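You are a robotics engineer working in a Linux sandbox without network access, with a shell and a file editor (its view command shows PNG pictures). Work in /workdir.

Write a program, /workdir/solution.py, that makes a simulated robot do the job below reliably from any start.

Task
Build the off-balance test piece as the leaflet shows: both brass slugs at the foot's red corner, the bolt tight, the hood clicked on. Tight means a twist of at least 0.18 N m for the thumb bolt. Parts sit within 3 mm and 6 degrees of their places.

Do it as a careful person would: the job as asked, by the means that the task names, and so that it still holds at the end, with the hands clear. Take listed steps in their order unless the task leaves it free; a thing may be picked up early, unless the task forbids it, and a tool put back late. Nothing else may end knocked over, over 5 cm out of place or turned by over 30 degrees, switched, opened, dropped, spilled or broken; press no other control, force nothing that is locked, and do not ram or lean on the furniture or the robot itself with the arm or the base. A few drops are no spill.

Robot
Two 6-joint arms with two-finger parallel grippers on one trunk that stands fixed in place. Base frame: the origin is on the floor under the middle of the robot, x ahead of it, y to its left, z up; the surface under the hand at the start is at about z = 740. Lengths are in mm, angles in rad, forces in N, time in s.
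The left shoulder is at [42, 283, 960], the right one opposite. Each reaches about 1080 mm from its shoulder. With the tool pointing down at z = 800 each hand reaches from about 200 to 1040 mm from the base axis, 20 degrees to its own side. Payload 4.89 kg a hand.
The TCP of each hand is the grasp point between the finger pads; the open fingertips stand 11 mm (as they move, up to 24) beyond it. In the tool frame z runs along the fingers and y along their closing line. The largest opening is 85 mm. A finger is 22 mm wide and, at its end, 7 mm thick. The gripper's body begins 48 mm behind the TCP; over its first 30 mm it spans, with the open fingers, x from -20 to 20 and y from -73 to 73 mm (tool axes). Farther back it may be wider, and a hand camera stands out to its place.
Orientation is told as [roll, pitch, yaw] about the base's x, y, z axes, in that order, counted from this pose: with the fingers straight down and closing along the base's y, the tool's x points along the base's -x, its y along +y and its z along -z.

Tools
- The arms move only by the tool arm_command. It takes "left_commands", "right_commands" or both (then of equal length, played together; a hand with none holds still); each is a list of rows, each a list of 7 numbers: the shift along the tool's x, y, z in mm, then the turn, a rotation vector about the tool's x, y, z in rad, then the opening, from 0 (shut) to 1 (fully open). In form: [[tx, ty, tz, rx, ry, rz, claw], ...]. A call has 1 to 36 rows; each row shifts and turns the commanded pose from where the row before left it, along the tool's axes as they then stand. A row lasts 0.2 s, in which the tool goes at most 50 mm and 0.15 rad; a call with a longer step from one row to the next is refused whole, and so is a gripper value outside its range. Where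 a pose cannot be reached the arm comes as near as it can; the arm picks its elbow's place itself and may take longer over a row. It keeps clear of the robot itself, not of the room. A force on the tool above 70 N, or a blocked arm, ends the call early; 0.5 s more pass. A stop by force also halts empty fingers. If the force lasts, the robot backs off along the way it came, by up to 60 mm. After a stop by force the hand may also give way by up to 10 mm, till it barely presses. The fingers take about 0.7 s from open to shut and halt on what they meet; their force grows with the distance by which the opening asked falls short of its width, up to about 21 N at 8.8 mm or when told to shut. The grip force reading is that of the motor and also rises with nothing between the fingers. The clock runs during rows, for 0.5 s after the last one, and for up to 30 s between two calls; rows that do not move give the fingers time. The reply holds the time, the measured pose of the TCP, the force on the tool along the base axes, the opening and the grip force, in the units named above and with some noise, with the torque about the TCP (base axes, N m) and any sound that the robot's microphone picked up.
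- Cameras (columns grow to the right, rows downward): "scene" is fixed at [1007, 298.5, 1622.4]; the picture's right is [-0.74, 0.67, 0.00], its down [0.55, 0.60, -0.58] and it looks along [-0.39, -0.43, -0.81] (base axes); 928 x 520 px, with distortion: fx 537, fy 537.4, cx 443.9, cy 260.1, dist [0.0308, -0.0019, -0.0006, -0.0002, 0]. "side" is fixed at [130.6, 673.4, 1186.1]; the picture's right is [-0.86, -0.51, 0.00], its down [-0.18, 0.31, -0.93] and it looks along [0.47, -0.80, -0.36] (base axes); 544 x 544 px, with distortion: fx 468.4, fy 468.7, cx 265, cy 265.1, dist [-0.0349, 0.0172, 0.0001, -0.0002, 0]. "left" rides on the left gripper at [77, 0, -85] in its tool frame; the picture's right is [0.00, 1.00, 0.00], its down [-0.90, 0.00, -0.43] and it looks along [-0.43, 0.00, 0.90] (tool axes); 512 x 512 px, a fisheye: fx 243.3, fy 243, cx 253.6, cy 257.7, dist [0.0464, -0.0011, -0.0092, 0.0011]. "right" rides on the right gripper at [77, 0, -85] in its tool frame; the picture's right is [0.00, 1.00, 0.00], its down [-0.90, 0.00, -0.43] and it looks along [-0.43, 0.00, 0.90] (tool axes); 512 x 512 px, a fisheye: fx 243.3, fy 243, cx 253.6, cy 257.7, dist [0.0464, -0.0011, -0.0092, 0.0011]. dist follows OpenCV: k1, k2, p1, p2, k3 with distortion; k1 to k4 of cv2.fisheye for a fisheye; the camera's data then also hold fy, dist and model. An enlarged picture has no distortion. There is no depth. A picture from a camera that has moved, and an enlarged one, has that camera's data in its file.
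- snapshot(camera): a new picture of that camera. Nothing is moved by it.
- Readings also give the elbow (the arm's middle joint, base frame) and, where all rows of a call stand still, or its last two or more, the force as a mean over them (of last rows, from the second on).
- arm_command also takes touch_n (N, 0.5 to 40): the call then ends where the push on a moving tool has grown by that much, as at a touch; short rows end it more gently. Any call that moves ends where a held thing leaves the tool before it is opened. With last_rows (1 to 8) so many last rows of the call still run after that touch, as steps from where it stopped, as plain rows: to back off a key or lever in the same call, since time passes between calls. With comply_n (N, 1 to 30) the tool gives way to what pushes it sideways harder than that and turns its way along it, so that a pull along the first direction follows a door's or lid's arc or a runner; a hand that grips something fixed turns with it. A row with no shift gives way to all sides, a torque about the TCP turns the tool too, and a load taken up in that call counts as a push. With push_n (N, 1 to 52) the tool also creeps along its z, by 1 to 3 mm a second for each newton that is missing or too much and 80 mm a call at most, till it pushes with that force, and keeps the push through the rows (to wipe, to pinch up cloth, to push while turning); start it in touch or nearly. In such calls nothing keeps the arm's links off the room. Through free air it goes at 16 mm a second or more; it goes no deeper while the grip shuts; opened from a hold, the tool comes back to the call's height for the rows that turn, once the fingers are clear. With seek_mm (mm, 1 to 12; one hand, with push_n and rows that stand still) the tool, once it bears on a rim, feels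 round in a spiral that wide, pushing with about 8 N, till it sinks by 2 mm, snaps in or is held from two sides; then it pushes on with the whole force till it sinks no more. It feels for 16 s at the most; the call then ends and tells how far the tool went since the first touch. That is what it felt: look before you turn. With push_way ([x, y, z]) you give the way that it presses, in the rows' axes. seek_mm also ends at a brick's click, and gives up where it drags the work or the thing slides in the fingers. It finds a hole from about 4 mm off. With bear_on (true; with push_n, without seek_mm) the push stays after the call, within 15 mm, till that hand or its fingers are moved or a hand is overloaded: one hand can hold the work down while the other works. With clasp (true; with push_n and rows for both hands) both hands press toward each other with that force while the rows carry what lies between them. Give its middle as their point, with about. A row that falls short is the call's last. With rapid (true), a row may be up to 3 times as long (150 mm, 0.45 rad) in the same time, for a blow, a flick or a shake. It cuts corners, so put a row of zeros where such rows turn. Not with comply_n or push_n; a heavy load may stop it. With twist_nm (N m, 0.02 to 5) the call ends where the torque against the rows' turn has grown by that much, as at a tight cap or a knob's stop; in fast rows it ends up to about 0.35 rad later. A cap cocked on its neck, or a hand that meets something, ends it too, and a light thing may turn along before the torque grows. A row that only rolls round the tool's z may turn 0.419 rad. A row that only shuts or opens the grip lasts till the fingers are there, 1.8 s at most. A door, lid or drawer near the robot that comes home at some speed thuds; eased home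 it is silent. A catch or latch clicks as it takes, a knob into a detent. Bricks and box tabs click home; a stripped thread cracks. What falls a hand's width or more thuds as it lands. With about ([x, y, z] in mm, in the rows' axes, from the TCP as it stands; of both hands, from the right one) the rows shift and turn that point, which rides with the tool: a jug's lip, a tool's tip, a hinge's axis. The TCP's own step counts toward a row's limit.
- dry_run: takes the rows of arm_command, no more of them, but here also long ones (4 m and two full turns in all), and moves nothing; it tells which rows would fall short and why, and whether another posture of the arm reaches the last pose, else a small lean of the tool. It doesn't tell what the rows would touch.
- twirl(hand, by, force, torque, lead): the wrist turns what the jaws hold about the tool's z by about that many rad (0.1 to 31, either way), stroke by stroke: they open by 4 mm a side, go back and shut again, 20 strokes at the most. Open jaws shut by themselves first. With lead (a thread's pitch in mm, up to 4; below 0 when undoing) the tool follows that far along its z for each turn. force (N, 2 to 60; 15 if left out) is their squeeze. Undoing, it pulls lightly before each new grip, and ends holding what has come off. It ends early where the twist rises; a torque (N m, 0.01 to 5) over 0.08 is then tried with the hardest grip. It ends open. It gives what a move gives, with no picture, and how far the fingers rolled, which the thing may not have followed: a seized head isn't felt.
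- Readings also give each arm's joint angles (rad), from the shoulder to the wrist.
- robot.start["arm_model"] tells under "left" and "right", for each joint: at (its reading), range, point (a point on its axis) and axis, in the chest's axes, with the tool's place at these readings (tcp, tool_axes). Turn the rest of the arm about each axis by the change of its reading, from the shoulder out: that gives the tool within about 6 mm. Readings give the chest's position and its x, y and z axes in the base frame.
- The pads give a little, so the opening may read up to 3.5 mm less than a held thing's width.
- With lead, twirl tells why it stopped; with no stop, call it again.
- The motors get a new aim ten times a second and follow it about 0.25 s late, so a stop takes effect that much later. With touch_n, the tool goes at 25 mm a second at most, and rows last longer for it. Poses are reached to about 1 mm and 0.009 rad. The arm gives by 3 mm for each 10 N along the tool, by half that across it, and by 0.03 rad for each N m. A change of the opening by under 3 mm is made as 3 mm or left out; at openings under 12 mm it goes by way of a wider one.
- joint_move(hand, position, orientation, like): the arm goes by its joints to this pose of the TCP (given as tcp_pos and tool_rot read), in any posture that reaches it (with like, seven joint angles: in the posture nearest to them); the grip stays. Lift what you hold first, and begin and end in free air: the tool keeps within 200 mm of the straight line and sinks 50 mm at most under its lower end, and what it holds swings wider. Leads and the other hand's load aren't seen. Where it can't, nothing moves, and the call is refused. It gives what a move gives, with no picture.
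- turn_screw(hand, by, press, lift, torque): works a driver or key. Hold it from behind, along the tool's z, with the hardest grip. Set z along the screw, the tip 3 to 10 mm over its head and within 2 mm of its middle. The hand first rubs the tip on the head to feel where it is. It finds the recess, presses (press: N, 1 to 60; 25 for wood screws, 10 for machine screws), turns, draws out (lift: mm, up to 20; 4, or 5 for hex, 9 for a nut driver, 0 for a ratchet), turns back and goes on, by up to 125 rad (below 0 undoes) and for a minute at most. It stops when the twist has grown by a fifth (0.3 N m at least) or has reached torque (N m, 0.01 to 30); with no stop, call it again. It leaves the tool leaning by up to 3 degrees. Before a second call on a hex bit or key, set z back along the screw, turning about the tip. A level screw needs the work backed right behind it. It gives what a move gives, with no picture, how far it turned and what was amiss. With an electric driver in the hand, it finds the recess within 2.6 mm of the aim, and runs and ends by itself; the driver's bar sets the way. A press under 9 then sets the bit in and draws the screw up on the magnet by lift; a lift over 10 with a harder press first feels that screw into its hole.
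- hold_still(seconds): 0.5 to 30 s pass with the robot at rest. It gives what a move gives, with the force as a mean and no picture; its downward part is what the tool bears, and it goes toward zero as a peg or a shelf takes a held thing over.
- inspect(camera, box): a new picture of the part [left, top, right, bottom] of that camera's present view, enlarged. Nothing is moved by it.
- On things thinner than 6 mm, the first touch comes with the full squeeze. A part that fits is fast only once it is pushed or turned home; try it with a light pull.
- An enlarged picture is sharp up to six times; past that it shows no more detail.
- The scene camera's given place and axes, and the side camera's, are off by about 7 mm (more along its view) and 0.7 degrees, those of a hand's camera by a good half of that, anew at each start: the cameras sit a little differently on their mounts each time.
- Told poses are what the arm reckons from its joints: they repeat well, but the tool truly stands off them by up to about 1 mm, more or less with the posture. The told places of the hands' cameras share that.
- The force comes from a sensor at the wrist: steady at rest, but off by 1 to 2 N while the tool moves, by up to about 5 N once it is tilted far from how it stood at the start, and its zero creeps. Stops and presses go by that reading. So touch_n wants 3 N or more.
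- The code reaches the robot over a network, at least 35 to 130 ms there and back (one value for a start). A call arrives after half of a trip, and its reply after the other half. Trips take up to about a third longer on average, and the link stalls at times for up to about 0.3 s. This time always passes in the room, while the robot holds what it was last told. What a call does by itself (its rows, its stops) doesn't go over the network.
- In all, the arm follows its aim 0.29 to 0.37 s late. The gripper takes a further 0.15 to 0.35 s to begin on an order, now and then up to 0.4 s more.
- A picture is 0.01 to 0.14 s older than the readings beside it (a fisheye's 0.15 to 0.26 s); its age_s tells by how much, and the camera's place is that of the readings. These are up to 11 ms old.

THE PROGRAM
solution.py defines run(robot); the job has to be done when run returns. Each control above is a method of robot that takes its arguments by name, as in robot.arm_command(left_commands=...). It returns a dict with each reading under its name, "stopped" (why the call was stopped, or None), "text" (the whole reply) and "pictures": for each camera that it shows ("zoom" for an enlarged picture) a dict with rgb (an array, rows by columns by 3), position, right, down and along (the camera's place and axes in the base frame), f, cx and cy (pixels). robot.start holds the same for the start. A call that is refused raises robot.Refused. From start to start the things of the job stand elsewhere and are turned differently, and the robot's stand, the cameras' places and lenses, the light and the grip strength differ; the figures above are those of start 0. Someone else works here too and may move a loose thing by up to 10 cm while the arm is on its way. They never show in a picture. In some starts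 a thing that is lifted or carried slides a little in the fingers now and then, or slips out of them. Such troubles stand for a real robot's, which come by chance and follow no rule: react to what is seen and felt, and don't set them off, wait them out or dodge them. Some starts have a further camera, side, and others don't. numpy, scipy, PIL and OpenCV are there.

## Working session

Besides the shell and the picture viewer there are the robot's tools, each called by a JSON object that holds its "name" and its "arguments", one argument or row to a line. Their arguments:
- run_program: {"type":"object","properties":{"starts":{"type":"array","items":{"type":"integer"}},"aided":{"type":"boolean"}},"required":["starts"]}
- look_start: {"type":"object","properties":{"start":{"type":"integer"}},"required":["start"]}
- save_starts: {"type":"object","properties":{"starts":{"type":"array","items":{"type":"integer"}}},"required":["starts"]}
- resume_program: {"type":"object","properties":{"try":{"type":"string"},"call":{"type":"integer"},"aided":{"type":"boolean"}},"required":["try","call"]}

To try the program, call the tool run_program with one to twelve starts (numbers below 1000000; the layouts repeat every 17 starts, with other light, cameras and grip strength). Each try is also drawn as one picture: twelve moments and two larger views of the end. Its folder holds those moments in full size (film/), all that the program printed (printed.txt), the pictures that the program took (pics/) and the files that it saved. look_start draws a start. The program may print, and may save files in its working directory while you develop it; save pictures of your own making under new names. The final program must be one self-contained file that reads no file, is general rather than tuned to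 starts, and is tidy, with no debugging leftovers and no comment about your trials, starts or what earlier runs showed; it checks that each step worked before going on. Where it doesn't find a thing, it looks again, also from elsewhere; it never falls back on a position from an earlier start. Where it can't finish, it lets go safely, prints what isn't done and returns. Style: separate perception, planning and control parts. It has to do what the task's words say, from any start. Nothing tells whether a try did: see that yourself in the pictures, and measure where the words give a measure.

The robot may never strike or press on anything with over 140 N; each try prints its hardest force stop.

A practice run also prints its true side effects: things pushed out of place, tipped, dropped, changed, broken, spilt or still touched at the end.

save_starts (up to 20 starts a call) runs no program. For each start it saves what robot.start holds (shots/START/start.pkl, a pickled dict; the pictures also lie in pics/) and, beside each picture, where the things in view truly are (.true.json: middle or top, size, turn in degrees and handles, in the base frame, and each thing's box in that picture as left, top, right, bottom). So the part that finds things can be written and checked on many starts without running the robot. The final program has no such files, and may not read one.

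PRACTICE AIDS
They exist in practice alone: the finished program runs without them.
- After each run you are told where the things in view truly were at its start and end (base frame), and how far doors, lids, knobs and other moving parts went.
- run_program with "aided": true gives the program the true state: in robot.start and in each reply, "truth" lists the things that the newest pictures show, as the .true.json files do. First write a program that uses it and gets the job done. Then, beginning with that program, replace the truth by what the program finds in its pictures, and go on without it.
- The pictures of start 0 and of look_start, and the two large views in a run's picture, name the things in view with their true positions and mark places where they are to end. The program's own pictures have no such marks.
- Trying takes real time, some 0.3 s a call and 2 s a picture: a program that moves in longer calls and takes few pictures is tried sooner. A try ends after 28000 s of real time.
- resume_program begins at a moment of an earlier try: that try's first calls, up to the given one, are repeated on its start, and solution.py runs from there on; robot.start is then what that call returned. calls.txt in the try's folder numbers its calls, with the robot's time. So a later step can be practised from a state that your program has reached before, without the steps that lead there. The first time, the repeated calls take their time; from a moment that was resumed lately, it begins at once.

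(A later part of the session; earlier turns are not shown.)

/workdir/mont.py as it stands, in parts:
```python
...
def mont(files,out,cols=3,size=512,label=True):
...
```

```bash
cd /workdir && cat tools_truth.py mont.py shots.sh; python -c "
import pickle
s=pickle.load(open('shots/0/start.pkl','rb'))
for k,v in s.items():
    if k=='pictures':
        for c,p in v.items(): print(c,{kk:(vv if kk!='rgb' else vv.shape) for kk,vv in p.items()})
    else: print(k,v)
"; cat shots/0/pics/*scene*.true.json | head -c 4000; python -V; python -c "import numpy,scipy,cv2;print(numpy.__version__,scipy.__version__,cv2.__version__)"; nproc; free -g
```

```text
import json,glob,pickle,sys
def truth(s):
    T={}
    for f in sorted(glob.glob(f'shots/{s}/pics/*.true.json')):
        for t in json.load(open(f))['things']:
            T[(t['name'],tuple(t['centre']))]=t
    return list(T.values())
if __name__=='__main__':
  for s in range(17):
    st=pickle.load(open(f'shots/{s}/start.pkl','rb'))
    print('==',s,st['left_tcp_pos'],st['right_tcp_pos'],st['chest position'],list(st['pictures']), st['pictures']['scene']['position'])
    for t in sorted(truth(s),key=lambda t:t['name']):
        print('  ',t['name'],t['centre'],t['size'],t['yaw'],t['tilt'],t['foot_top_z'],{k:v for k,v in t.items() if k not in('name','centre','size','yaw','tilt','foot_top_z','box')} or '')
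import cv2,numpy as np,sys,glob
def mont(files,out,cols=3,size=512,label=True):
    L=[]
    for f in files:
        im=cv2.imread(f) if isinstance(f,str) else f
        s=size/max(im.shape[:2]); im=cv2.resize(im,None,fx=s,fy=s,interpolation=cv2.INTER_AREA if s<1 else cv2.INTER_CUBIC)
        if label and isinstance(f,str): cv2.putText(im,f.split('/')[-1][:-4],(4,14),0,.45,(0,255,255),1)
        L.append(im)
    H=max(i.shape[0] for i in L);W=max(i.shape[1] for i in L)
    L=[cv2.copyMakeBorder(i,0,H-i.shape[0],0,W-i.shape[1],0) for i in L]
    cols=min(cols,len(L))
    while len(L)%cols: L.append(np.zeros_like(L[0]))
    cv2.imwrite(out,np.vstack([np.hstack(L[j:j+cols]) for j in range(0,len(L),cols)]))
if __name__=='__main__':
    mont(sys.argv[3:],'/workdir/pics/m.png',int(sys.argv[1]),int(sys.argv[2]))
d=$(ls -d runs/*|tail -1); python3 -c "
import pickle,cv2,sys
from mont import mont
S=pickle.load(open('$d/shots.pkl','rb'))
print([(i,s['tag']) for i,s in enumerate(S)])
mont([s['rgb'][...,::-1].copy() for s in S],'pics/m.png',$1,$2)"
stopped None
text t: 0.0
left_tcp_pos: [602.2, 212.0, 1069.4]
left_tool_rot: [0.0, 0.0, 0.0]
left_ft_force: [0.0, 0.0, 0.0]
left_ft_torque: [0.0, 0.0, 0.0]
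left_grip_width: 85.2
left_gripper_force: 0.0
left_joint angles: [0.133, 0.187, 0.0, 1.553, 1.74, 1.571, 0.134]
left_elbow: [137.1, 403.1, 1378.1]
right_tcp_pos: [562.4, -247.7, 1083.2]
right_tool_rot: [0.0, 0.0, 0.0]
right_ft_force: [0.0, 0.0, 0.0]
right_ft_torque: [0.0, 0.0, 0.0]
right_grip_width: 85.2
right_gripper_force: 0.0
right_joint angles: [0.075, 0.063, 0.0, 1.658, 1.721, 1.571, 0.075]
right_elbow: [85.7, -411.1, 1383.9]
chest position: [0.0, 0.1, 959.9]
chest axes: [[1.0, 0.0, 0.0], [0.0, 1.0, 0.0], [0.0, 0.0, 1.0]]
t 0.0
left_tcp_pos [602.2, 212.0, 1069.4]
left_tool_rot [0.0, 0.0, 0.0]
left_ft_force [0.0, 0.0, 0.0]
left_ft_torque [0.0, 0.0, 0.0]
left_grip_width 85.2
left_gripper_force 0.0
left_joint angles [0.133, 0.187, 0.0, 1.553, 1.74, 1.571, 0.134]
left_elbow [137.1, 403.1, 1378.1]
right_tcp_pos [562.4, -247.7, 1083.2]
right_tool_rot [0.0, 0.0, 0.0]
right_ft_force [0.0, 0.0, 0.0]
right_ft_torque [0.0, 0.0, 0.0]
right_grip_width 85.2
right_gripper_force 0.0
right_joint angles [0.075, 0.063, 0.0, 1.658, 1.721, 1.571, 0.075]
right_elbow [85.7, -411.1, 1383.9]
chest position [0.0, 0.1, 959.9]
chest axes [[1.0, 0.0, 0.0], [0.0, 1.0, 0.0], [0.0, 0.0, 1.0]]
scene {'position': array([1007. ,  298.5, 1622.4]), 'right': array([-0.7424,  0.67  ,  0.    ]), 'down': array([ 0.5458,  0.6048, -0.58  ]), 'along': array([-0.3886, -0.4305, -0.8146]), 'f': 537.0, 'cx': 443.9, 'cy': 260.1, 'fy': 537.4, 'dist': array([ 0.0308, -0.0019, -0.0006, -0.0002,  0.    ]), 'model': 'radial', 'age_s': 0.022, 'rgb': (520, 928, 3)}
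right {'position': array([ 486. , -247.2, 1167.7]), 'right': array([ 2.2e-03,  1.0e+00, -9.0e-04]), 'down': array([ 0.902 , -0.0016,  0.4316]), 'along': array([ 0.4316, -0.0017, -0.902 ]), 'f': 243.3, 'cx': 253.6, 'cy': 257.7, 'fy': 243.0, 'dist': array([ 0.0464, -0.0011, -0.0092,  0.0011]), 'model': 'fisheye', 'age_s': 0.18, 'rgb': (512, 512, 3)}
left {'position': array([ 525.6,  212. , 1154.1]), 'right': array([ 1.6e-03,  1.0e+00, -8.0e-04]), 'down': array([ 0.902 , -0.0011,  0.4319]), 'along': array([ 0.4319, -0.0013, -0.902 ]), 'f': 243.3, 'cx': 253.6, 'cy': 257.7, 'fy': 243.0, 'dist': array([ 0.0464, -0.0011, -0.0092,  0.0011]), 'model': 'fisheye', 'age_s': 0.21, 'rgb': (512, 512, 3)}
side {'position': array([ 130.6,  673.4, 1186.1]), 'right': array([-0.861 , -0.5087,  0.    ]), 'down': array([-0.1828,  0.3095, -0.9332]), 'along': array([ 0.4747, -0.8034, -0.3594]), 'f': 468.4, 'cx': 265.0, 'cy': 265.1, 'fy': 468.7, 'dist': array([-0.0349,  0.0172,  0.0001, -0.0002,  0.    ]), 'model': 'radial', 'age_s': 0.04, 'rgb': (544, 544, 3)}
arm_model {'left': {'at': [0.13317, 0.1864, 0.0, 1.55387, 1.73992, 1.57027, 0.13404], 'range': [[-2.96706, 2.96706], [-1.65806, 1.95477], [0.0, 0.0], [0.03491, 2.86234], [-1.15192, 4.76475], [-2.96706, 2.96706], [-3.05433, 3.05433]], 'point': [[60.0, 420.0, 0.0], [41.7, 283.2, 0.0], [41.7, 283.2, 0.0], [137.2, 402.6, 417.6], [520.1, 351.3, 351.5], [503.3, 225.4, 351.5], [602.3, 212.1, 251.5]], 'axis': [[0.0, 0.0, -1.0], [0.1328, 0.9911, 0.0], [0.0, 0.0, 0.0], [0.1328, 0.9911, 0.0], [-0.1328, -0.9911, 0.0], [0.9911, -0.1328, -0.0004], [0.0004, 0.0005, 1.0]], 'slides': [False, False, False, False, False, False, False], 'tcp': [602.3, 212.0, 109.4], 'tool_axes': [[-1.0, -0.0009, 0.0004], [-0.0009, 1.0, -0.0005], [-0.0004, -0.0005, -1.0]]}, 'right':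 {'at': [0.0754, 0.06266, 0.0, 1.65876, 1.72055, 1.57097, 0.0754], 'range': [[-2.96706, 2.96706], [-1.65806, 1.95477], [0.0, 0.0], [0.03491, 2.86234], [-1.15192, 4.76475], [-2.96706, 2.96706], [-3.05433, 3.05433]], 'point': [[60.0, -420.0, 0.0], [49.6, -282.4, 0.0], [49.6, -282.4, 0.0], [86.0, -411.0, 424.2], [472.5, -381.8, 365.3], [462.9, -255.2, 365.3], [562.6, -247.7, 265.3]], 'axis': [[0.0, 0.0, 1.0], [-0.0753, 0.9972, 0.0], [0.0, 0.0, 0.0], [-0.0753, 0.9972, 0.0], [0.0753, -0.9972, 0.0], [-0.9972, -0.0753, 0.0008], [-0.0008, -0.0002, -1.0]], 'slides': [False, False, False, False, False, False, False], 'tcp': [562.5, -247.7, 123.2], 'tool_axes': [[-1.0, 0.0001, 0.0008], [0.0001, 1.0, -0.0002], [-0.0008, -0.0002, -1.0]]}}
{"time_s": 0.0, "things": [{"name": "brass slug", "centre": [552.0, 38.0, 756.0], "size": [14.0, 14.0, 32.0], "yaw": -107.0, "tilt": 0, "foot_top_z": [740.0, 772.0], "box": [526, 300, 536, 315]}, {"name": "aluminium slug", "centre": [512.0, 223.0, 756.0], "size": [14.0, 14.0, 32.0], "yaw": -124.0, "tilt": 0, "foot_top_z": [740.0, 772.0], "box": [619, 355, 632, 370]}, {"name": "aluminium slug", "centre": [731.0, 128.0, 756.0], "size": [14.0, 14.0, 32.0], "yaw": -49.0, "tilt": 0, "foot_top_z": [740.0, 772.0], "box": [493, 399, 503, 413]}, {"name": "brass slug", "centre": [713.0, 267.0, 756.0], "size": [14.0, 14.0, 32.0], "yaw": 38.0, "tilt": 0, "foot_top_z": [740.0, 772.0], "box": [564, 456, 576, 470]}, {"name": "green plastic slug", "centre": [535.0, 163.0, 756.0], "size": [14.0, 14.0, 32.0], "yaw": -22.0, "tilt": 0, "foot_top_z": [740.0, 772.0], "box": [584, 340, 596, 354]}, {"name": "green plastic slug", "centre": [672.0, 122.0, 756.0], "size": [14.0, 14.0, 32.0], "yaw": -159.0, "tilt": 0, "foot_top_z": [740.0, 772.0], "box": [514, 373, 524, 388]},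 {"name": "slug carrier", "centre": [674.0, -174.0, 759.0], "size": [58.0, 50.0, 37.0], "yaw": 22.0, "tilt": 0, "foot_top_z": [740.0, 777.0], "box": [392, 258, 423, 290]}, {"name": "slug keeper", "centre": [807.0, 119.0, 750.0], "size": [58.0, 50.0, 19.0], "yaw": -108.0, "tilt": 0, "foot_top_z": [740.0, 759.0], "box": [443, 417, 479, 453]}, {"name": "six-sided sleeve", "centre": [824.0, -278.0, 781.0], "size": [65.0, 56.0, 83.0], "yaw": 35.0, "tilt": 0, "foot_top_z": [740.0, 823.0], "box": [287, 252, 330, 304]}, {"name": "end plate", "centre": [478.0, -205.0, 751.0], "size": [65.0, 56.0, 21.0], "yaw": 163.0, "tilt": 0, "foot_top_z": [740.0, 761.0], "box": [455, 201, 482, 228]}, {"name": "thumb bolt", "centre": [793.0, -42.0, 748.0], "size": [26.0, 26.0, 98.0], "yaw": -54.0, "tilt": 83, "foot_top_z": [730.0, 766.0], "box": [377, 356, 432, 372]}, {"name": "marker hood", "centre": [592.0, -71.0, 753.0], "size": [65.0, 56.0, 27.0], "yaw": 166.0, "tilt": 0, "foot_top_z": [740.0, 767.0], "box": [459, 267, 489, 302]}, {"name": "test piece foot", "centre": [645.0, 50.0, 762.0], "size": [65.0, 56.0, 32.0], "yaw": -90.0, "tilt": 0, "foot_top_z": [746.0, 778.0], "box": [482, 323, 518, 359]}, {"name": "tennis ball", "centre": [668.0, 444.0, 777.0], "size": [66.0, 66.0, 66.0], "yaw": 110.0, "tilt": 0, "foot_top_z": [744.0, 810.0], "box": [665, 508, 715, 529]}, {"name": "small red dish", "centre": [668.0, 444.0, 750.0], "size": [95.0, 95.0, 20.0], "yaw": -70.0, "tilt": 0, "foot_top_z": [740.0, 760.0], "box": [648, 491, 726, 529]}]}Python 3.13.15
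2.3.5 1.16.1 4.12.0
2
               total        used        free      shared  buff/cache   available
Mem:               3           0           3           0           0           3
Swap:              0           0           0
```

View /workdir/start0/pics/000_scene.png

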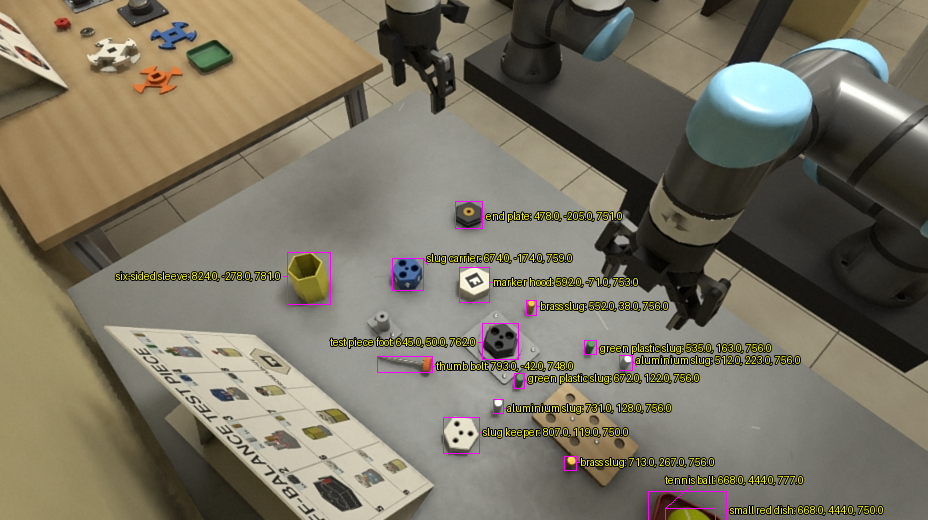

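```bash
cd /workdir && cat exp/e6.py exp/geo1.py exp/geo2.py exp/geo3.py exp/e3.py exp/e4.py exp/e5.py; python -c "
import pickle,cv2
from mont import mont
S=pickle.load(open('runs/008_start20/shots.pkl','rb'))
print([(i,s['tag'],s['hand'],s['tcp']) for i,s in enumerate(S)])
mont([s['rgb'][...,::-1].copy() for s in S],'pics/m.png',4,480)"
```

```text
def shot(a,box,tag):
    r=a.r.inspect(camera=a.h,box=box); p=dict(r['pictures']['zoom'])
    p.update(tag=tag,hand=a.h,tcp=a.p.copy(),R=a.R.copy(),truth=r.get('truth'),w=a.rep[a.h+'_grip_width']); SHOTS.append(p)
def run(robot):
    L=Arm(robot,'left');Rr=Arm(robot,'right')
    F=np.array(find(robot.start,'test piece foot')[0]['centre'])+[3,-2,8]
    try:
        fly(Rr,[450,-550,1050],0,still=0)
        for a,ys in ((L,(380,120)),(Rr,(-400,-140))):
            for x,y in ((520,ys[0]),(760,ys[0]),(760,ys[1]),(520,ys[1])):
                fly(a,[x,y,1050],0,still=1); shot(a,[128,80,384,336],'survey')
            for yaw,pitch,d in ((0,25,250),(70,0,210),(0,-22,240),(-70,0,210)):
                R=tool(yaw,pitch); fly(a,F-R@[-.4325,0,.9016]*d-R@CAMP,yaw,pitch); zoom(a,F,52,'calib')
            if a is L: fly(L,[450,550,1050],0,still=0)
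    finally:
        SHOTS[0]['start']={k:v for k,v in robot.start.items()}; dump()
import sys; sys.path[:0]=['/workdir','/workdir/exp']
from geo import *; from mont import mont
S=pickle.load(open('runs/004_start0/shots.pkl','rb'))
def sh(t): return [s for s in S if s['tag']==t]
def carrier(af,h,R,r,c,r0,c0,ct): return np.vstack([lathe(hexp(af,0,h,0,ct),6),hole(0,0,h,r0,c0)]+three(lambda x,y:hole(x,y,h,r,c),R))
def hood(af,h,ct,m): return np.vstack([lathe(hexp(af,0,h,0,ct),6),poly([(m,m),(-m,m),(-m,-m),(m,-m)],h)])
def end(af,af2,z0,z1,h,ct,r0,c0,rr): return np.vstack([lathe([(0,z0),(af/2,z0),(af/2,z1),(0,z1)],6),lathe(hexp(af2,z1,h,0,ct),6),hole(0,0,h,r0,c0),lathe([(rr+1,h),(rr,h),(rr-1,h)],48)])
def sleeve(af,ai,h,c): return lathe([(0,0),(af/2,0),(af/2,h-c),(af/2-c,h),(ai/2,h),(ai/2,h-1)],6)
def stand(r,h,c,r0,c0): return np.vstack([lathe(hexp(2*r,5,h,0,c),48),hole(0,0,h,r0,c0)])
def bolt(rs,rc,rh,z0,z1,z2): return np.vstack([lathe([(0,0),(rs-1,0),(rs,1),(rs,z0),(0,z0)],48),lathe(hexp(2*rc,z0,z1,0,0),48),lathe(hexp(2*rh,z1,z2,0,0),48)])
def slug(r,h,c): return lathe(hexp(2*r,0,h,1,c),48)
def I(model,p,pose,shots,fp=(0,1,3),free=None): return dict(model=model,p=p,free=list(p) if free is None else free,pose=np.array(pose,float),fp=list(fp),shots=shots)
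items=[I(carrier,dict(af=50,h=37,R=15.5,r=7.4,c=1,r0=3.4,c0=1,ct=.6),[674,-174,740,22],sh('carrier')),
I(hood,dict(af=56,h=27,ct=.8,m=14),[592,-71,740,166],sh('hood')),
I(end,dict(af=56,af2=50,z0=6,z1=14,h=21,ct=.6,r0=3.4,c0=1,rr=11),[478,-205,740,163],sh('end')),
I(sleeve,dict(af=56,ai=51,h=83,c=.5),[824,-278,740,35],sh('sleeve'))]
cal=bundle(items,np.zeros(6),wins=(30,24,16,12,8,6,4,3,2,2),freeshape_from=5)
it2=[I(keeper:=carrier,dict(af=50,h=19,R=15.5,r=4,c=1,r0=3.4,c0=1,ct=.6),[807,119,740,-108],sh('keeper')),
I(carrier,dict(af=50,h=32,R=15.5,r=7.4,c=1,r0=3.4,c0=1,ct=.6),[645,50,746,-90],sh('foot')),
I(slug,dict(r=7,h=32,c=1),[552,38,740,0],sh('slug'),(0,1))]
cal2=bundle(it2,np.zeros(6),wins=(30,24,16,12,8,6,4,3,2,2),freeshape_from=5)
pickle.dump((cal,cal2),open('exp/cal0.pkl','wb'))
mont([draw(o['shots'][k],c,o) for c,its in((cal,items),(cal2,it2)) for o in its for k in (1,3)][:-2],'pics/m.png',4,450)
src=open('/workdir/exp/geo1.py').read().split('items=')[0]; exec(src)
cal,cal2=pickle.load(open('exp/cal0.pkl','rb'))
def rect(a,b,h): return poly([(a,b),(-a,b),(-a,-b),(a,-b)],h)
def plate(a,b,h,r,h2,z1): return np.vstack([rect(a,b,h),lathe([(0,h),(r,h),(r,h2),(0,h2)],48),lathe([(0,5),(28,h2),(28,z1),(0,z1)],6)])
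def rack(a,b,h,r): return np.vstack([rect(a,b,h)]+[lathe([(r+1,h),(r,h),(r-1,h)],48,(x,y)) for x in (-25,25) for y in (-50,0,50)])
def stand2(r,h,c,r0,c0,a,b,hp): return np.vstack([stand(r,h,c,r0,c0),rect(a,b,hp)])
it=[I(hood,dict(af=56,h=27,ct=1,m=13.4),[592.5,-70.9,740,165.8],sh('hood'),free=['af','h','m']),
I(sleeve,dict(af=56,ai=50.8,h=82.6,c=.6),[824.8,-277.1,740,34.8],sh('sleeve'),free=['af','ai','h']),
I(bolt,dict(rs=3,rc=7,rh=13,z0=82,z1=86,z2=98),[793-49*.588,-42+49*.81,743,-54,83],sh('bolt'),(0,1,2,3,4)),
I(stand2,dict(r=13,h=45,c=1,r0=3.4,c0=1,a=18,b=32,hp=4),[770,-125,740,0],sh('stand'))]
for o in it[2:]:
    for s in o['shots']: pass
bundle(it[:2],cal,False,(4,3,2,2),0)
bundle(it[2:],cal,False,(40,30,24,16,12,8,6,4,3,2,2),4)
it2=[I(carrier,dict(af=50.2,h=18.8,R=15.3,r=4,c=1,r0=3.35,c0=1,ct=1),[807.3,119.2,740,-108.2],sh('keeper'),free=['h','r']),
I(plate,dict(a=55,b=42,h=6,r=42,h2=12,z1=14),[645,50,740,-90],sh('plate')+sh('foot')[:3],fp=()),
I(rack,dict(a=42,b=72,h=12,r=8),[655,250,740,0],sh('rack'))]
bundle(it2[:1],cal2,False,(4,3,2,2),0)
bundle(it2[1:],cal2,False,(16,12,8,6,4,3,2,2),0)
# marker in the hood's frame
s=sh('hood')[4]; g=np.linspace(-34,34,512); X,Y=np.meshgrid(g,-g); P=np.c_[X.ravel(),Y.ravel(),0*X.ravel()+27]@Rot.from_euler('z',165.8,degrees=True).as_matrix().T+[592.5,-70.9,740]
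u=proj(s,cal,P).reshape(512,512,2).astype('f'); mk=cv2.remap(s['rgb'][...,::-1],u[...,0],u[...,1],1)
mont([draw(it[2]['shots'][1],cal,it[2]),draw(it[3]['shots'][3],cal,it[3]),draw(it2[1]['shots'][0],cal2,it2[1]),draw(it2[1]['shots'][1],cal2,it2[1]),draw(it2[2]['shots'][2],cal2,it2[2]),mk],'pics/m.png',3,512)
exec(open('/workdir/exp/geo2.py').read().split('it=[I(')[0])
it=[I(bolt,dict(rs=3,rc=7,rh=13,z0=82,z1=86,z2=98),[793+49*.588,-42-49*.81,743,126,83],sh('bolt'),(0,1,2,3,4)),
I(stand2,dict(r=13,h=45,c=1,r0=3.4,c0=1,a=18,b=32,hp=4),[775,-120,740,0],sh('stand'),(0,1))]
bundle(it,cal,False,(16,12,8,6,4,3,3,2,2),3)
it2=[I(plate,dict(a=57.3,b=47.5,h=6,r=40,h2=13,z1=16),[645,50,740,-90],sh('plate')+sh('foot')[:3],fp=())]
bundle(it2,cal2,False,(8,6,4,3,2,2),0)
mont([draw(it[0]['shots'][1],cal,it[0]),draw(it[1]['shots'][3],cal,it[1]),draw(it2[0]['shots'][1],cal2,it2[0])],'pics/m.png',3,600)
F=np.array([645.,50.])
def pocket(deg): return F+15.3*np.array([np.cos(np.radians(deg)),np.sin(np.radians(deg))])
def pick(a,xy,yaw,ztip,w,op,tag,hz=880):
    tip={14:24.2,50:20.9,56:19.6}[w]; z=ztip+tip
    fly(a,[*a.p[:2],max(hz,a.p[2])],*getattr(a,'yp',(0,0)),still=0); fly(a,[*xy,hz],yaw,claw=op)
    fly(a,[*xy,z+45],yaw); zoom(a,[*xy,ztip],30 if w==14 else 50,tag+'_pre')
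    fly(a,[*xy,z],yaw); a.grip(0); st(a,tag+' grip'); return z
def put(a,xy,yaw,z,hover,depth,w,op,tag,hz,c,rad):
    fly(a,[*a.p[:2],hz],*a.yp,still=0); fly(a,[*xy,hz],yaw)
    fly(a,[*xy,hover],yaw); fly(a,[*xy,hover],yaw); zoom(a,a.p+[0,0,-c],rad,tag+'_hand'); st(a,' hover')
    down(a,depth,3,touch_n=6); st(a,' down'); print('   rise',round(a.p[2]-z,1))
    a.grip(op); fly(a,[*xy,hz],yaw)
def look(a,z,tag,yaw=None):
    yaw=a.yp[0] if yaw is None else yaw
    R=tool(yaw); fly(a,np.r_[F,z+60]-R@[45,0,0],yaw); zoom(a,[*F,z],48,tag)
def slug(a,xy,y0,deg,y1,top,tag,off=(0,0)):
    z=pick(a,xy,y0,759,14,30,tag,hz=890); put(a,pocket(deg)+off,y1,z,z-740+top+4,26,14,24,tag,900,22,32)
def run(robot):
    L=Arm(robot,'left');Rr=Arm(robot,'right'); PL,PR=[450,550,1050],[450,-550,1050]
    try:
        fly(Rr,PR,0)
        slug(L,(552,37.8),0,-90,-90,778,'brass')
        slug(L,(512,223),0,30,30,778,'alu',(1.2,0))
        slug(L,(731,128),0,150,-30,778,'alu',(1.0,1.5)); look(L,785,'s3'); tr(L,'slug')
        fly(L,PL,0)
        z=pick(Rr,(674.2,-173.5),22,755,50,70,'carrier',900); put(Rr,F,30,z,z+54+4,28,50,66,'carrier',920,15,50); look(Rr,810,'carrier_on'); tr(Rr,'carrier')
        fly(Rr,PR,0)
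        slug(L,(713,267),90,-90,90,814.6,'brass')
        slug(L,(535,163),0,30,30,814.6,'green')
        slug(L,(672,122),-90,150,-30,814.6,'green'); look(L,820,'s6'); tr(L,'slug')
        z=pick(L,(807.2,119.2),12,744,50,70,'keeper',900); put(L,F,30,z,z+90.6+4,28,50,66,'keeper',920,15,50); look(L,825,'keeper_on'); tr(L,'keeper')
        fly(L,PL,0)
        z=pick(Rr,(824.4,-277.6),34.8,795,56,76,'sleeve',930); put(Rr,F,30,z,z+93.4+4,88,56,72,'sleeve',940,35,65); look(Rr,830,'sleeve_on'); tr(Rr,'sleeve')
        z=pick(Rr,(478.5,-204.8),-17.2,747,56,76,'end',920); put(Rr,F,-30,z,z+100.6+4,16,56,72,'end',920,10,50); look(Rr,850,'end_on'); tr(Rr,'plate')
    finally: dump()
F=np.array([645.,50.])
def run(robot):
    L=Arm(robot,'left');a=Arm(robot,'right'); a.yp=(-30,0); a.claw=72/85
    try:
        H=np.array([767.8,-6.6,752.5]); y=125.56;p=25;R=tool(y,p); G=H-17.3*R[:,2]
        fly(a,[*G[:2],950],y,p,claw=40); fly(a,G-40*R[:,2],y,p); zoom(a,[793,-42,748],60,'bolt_pre'); fly(a,G,y,p); a.grip(0); st(a,'grip')
        fly(a,G+[0,0,100],y,p); zoom(a,[793,-42,848],60,'bolt_hand')
        fly(a,G+[0,0,230],y,p); p2=p-83.5; R=tool(0,p2)
        G2=np.r_[F,855.2+93+5]-17.3*R[:,2]
        fly(a,G2+[0,0,25],0,p2); fly(a,G2,0,p2);fly(a,G2,0,p2); s=zoom(a,[*F,905],65,'bolt_hand'); zoom(a,[*F,860],35,'bolt_hand'); st(a,'hover'); tr(a,'bolt')
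        for k in range(3):
            down(a,30,3,touch_n=6,comply_n=2); st(a,'down'); print('  tip',a.p[2]-G2[2]+860.2)
            if a.rep['stopped']: break
        tr(a,'bolt')
        a.grip(40); fly(a,a.p-40*R[:,2]+[0,0,20],0,p2); tr(a,'bolt')
        fly(a,[*F,950],0,0); zoom(a,[*F,865],45,'bolt_on')
    finally: dump()
F=np.array([645.,50.])
def run(robot):
    a=Arm(robot,'right'); a.yp=(0,0); a.claw=40/85
    try:
        fly(a,[*F,862+23.8],0,claw=38)
        for k in range(4):
            r=robot.twirl(hand='right',by=31,force=15,torque=0.25,lead=1.0); a.upd(r); print([l for l in r['text'].split('\n') if not l.startswith(('left','chest','right_j','right_e'))], r['stopped']); tr(a,'bolt')
            if r['stopped']: break
        a.claw=38/85; a.grip(0); st(a,'grip'); r=robot.hold_still(seconds=.6); a.upd(r); st(a,'still')
        for k in range(6):
            a.cmd([[0,0,0,0,0,.01,0]]+[[0,0,0,0,0,0,0]]*2); st(a,'turn'); print(a.rep['right_tool_rot'])
            if abs(a.rep['right_ft_torque'][2])>.25: break
        a.grip(40); st(a,'open'); a.go([*F,950],tool(0)); zoom(a,[*F,865],45,'bolt_tight'); tr(a,'bolt')
        xy=(592.2,-71.2); y=165.8-120; z=748+19.6
        fly(a,[*xy,930],y,claw=76); fly(a,[*xy,z+45],y); zoom(a,[*xy,755],50,'hood_pre'); fly(a,[*xy,z],y); a.grip(0); st(a,'hood')
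        fly(a,[*xy,930],y); y=-210+0; y=150
        fly(a,[*F,930],y); fly(a,[*F,z-740+872],y); zoom(a,a.p+[0,0,-12],50,'hood_hand')
        down(a,26,2,touch_n=5); st(a,'down'); print('bottom',a.p[2]-z+740)
        for k in range(8):
            down(a,1,1); st(a,'push'); print('bottom',a.p[2]-z+740,[l for l in a.rep['text'].split('\n') if not l.startswith(('left','chest','right_'))])
            if a.rep['right_ft_force'][2]>28: break
        tr(a,'hood'); zoom(a,a.p+[0,0,-12],50,'hood_hand')
        a.grip(72); fly(a,[*F,950],y); zoom(a,[*F,865],45,'hood_on');tr(a,'hood')
    finally: dump()
[(0, 'survey', 'left', array([ 519.5,  380.2, 1050.1])), (1, 'survey', 'left', array([ 761.2,  379.8, 1049.3])), (2, 'survey', 'left', array([ 759.5,  120.1, 1049.9])), (3, 'survey', 'left', array([ 520.3,  120.8, 1049.6])), (4, 'calib', 'left', array([578.8, -52.4, 910. ])), (5, 'calib', 'left', array([543.5, -64.7, 874.7])), (6, 'calib', 'left', array([473.9, -51.7, 881.4])), (7, 'calib', 'left', array([543.4, -39.2, 874.3])), (8, 'survey', 'right', array([ 520.4, -400.1, 1049.6])), (9, 'survey', 'right', array([ 759.9, -400.4, 1050.4])), (10, 'survey', 'right', array([ 760.3, -139.3, 1050.1])), (11, 'survey', 'right', array([ 519.3, -140.6, 1050.2])), (12, 'calib', 'right', array([579.7, -51.8, 909.9])), (13, 'calib', 'right', array([543.6, -65.2, 874.5])), (14, 'calib', 'right', array([473.8, -52.2, 882. ])), (15, 'calib', 'right', array([543.2, -38.3, 874. ]))]
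```

View /workdir/pics/m.png

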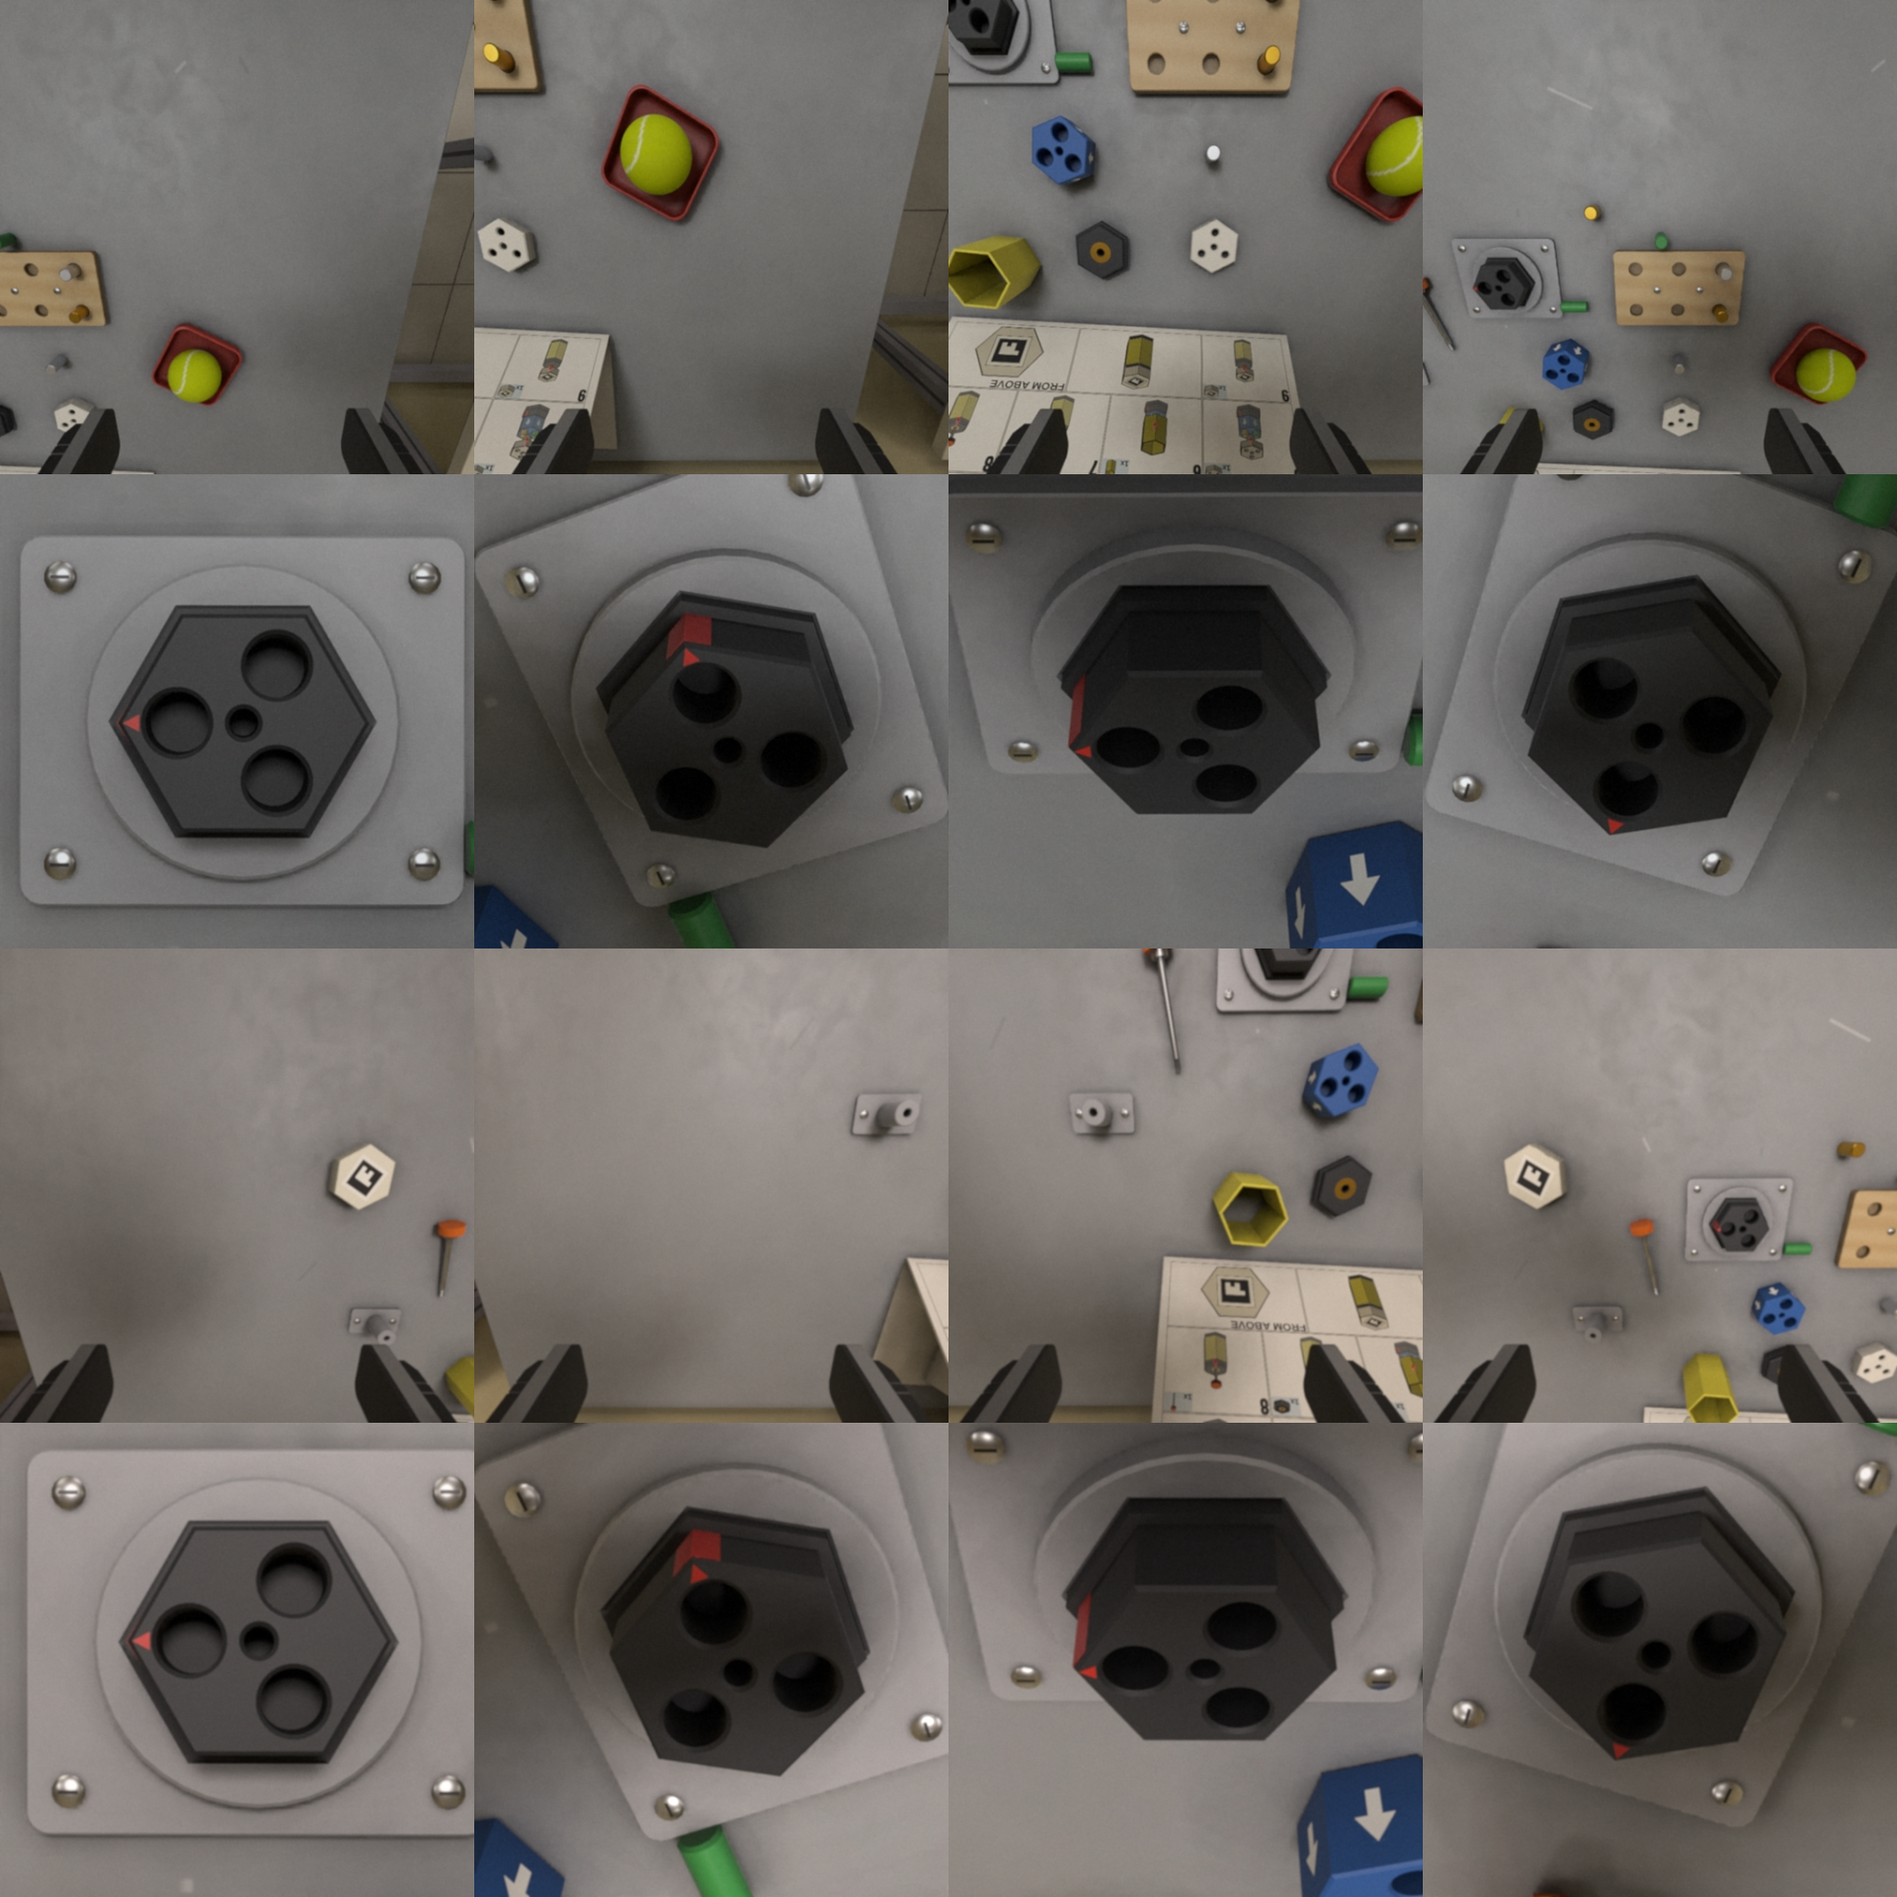

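```bash
cd /workdir && python - <<'E'
import pickle,cv2
from mont import mont
L=[pickle.load(open(f'shots/{s}/start.pkl','rb'))['pictures']['scene']['rgb'][...,::-1].copy() for s in range(17)]
mont(L,'pics/m.png',4,480)
S=pickle.load(open('runs/005_start0/shots.pkl','rb'))+pickle.load(open('runs/006_start0/shots.pkl','rb'))+pickle.load(open('runs/007_start0/shots.pkl','rb'))
print([(i,s['tag']) for i,s in enumerate(S)])
mont([s['rgb'][...,::-1].copy() for s in S],'pics/m2.png',7,280)
E
```

```text
[(0, 'brass_pre'), (1, 'brass_hand'), (2, 'alu_pre'), (3, 'alu_hand'), (4, 'alu_pre'), (5, 'alu_hand'), (6, 's3'), (7, 'carrier_pre'), (8, 'carrier_hand'), (9, 'carrier_on'), (10, 'brass_pre'), (11, 'brass_hand'), (12, 'green_pre'), (13, 'green_hand'), (14, 'green_pre'), (15, 'green_hand'), (16, 's6'), (17, 'keeper_pre'), (18, 'keeper_hand'), (19, 'keeper_on'), (20, 'sleeve_pre'), (21, 'sleeve_hand'), (22, 'sleeve_on'), (23, 'end_pre'), (24, 'end_hand'), (25, 'end_on'), (26, 'bolt_pre'), (27, 'bolt_hand'), (28, 'bolt_hand'), (29, 'bolt_hand'), (30, 'bolt_on'), (31, 'bolt_tight'), (32, 'hood_pre'), (33, 'hood_hand'), (34, 'hood_hand'), (35, 'hood_on')]
```

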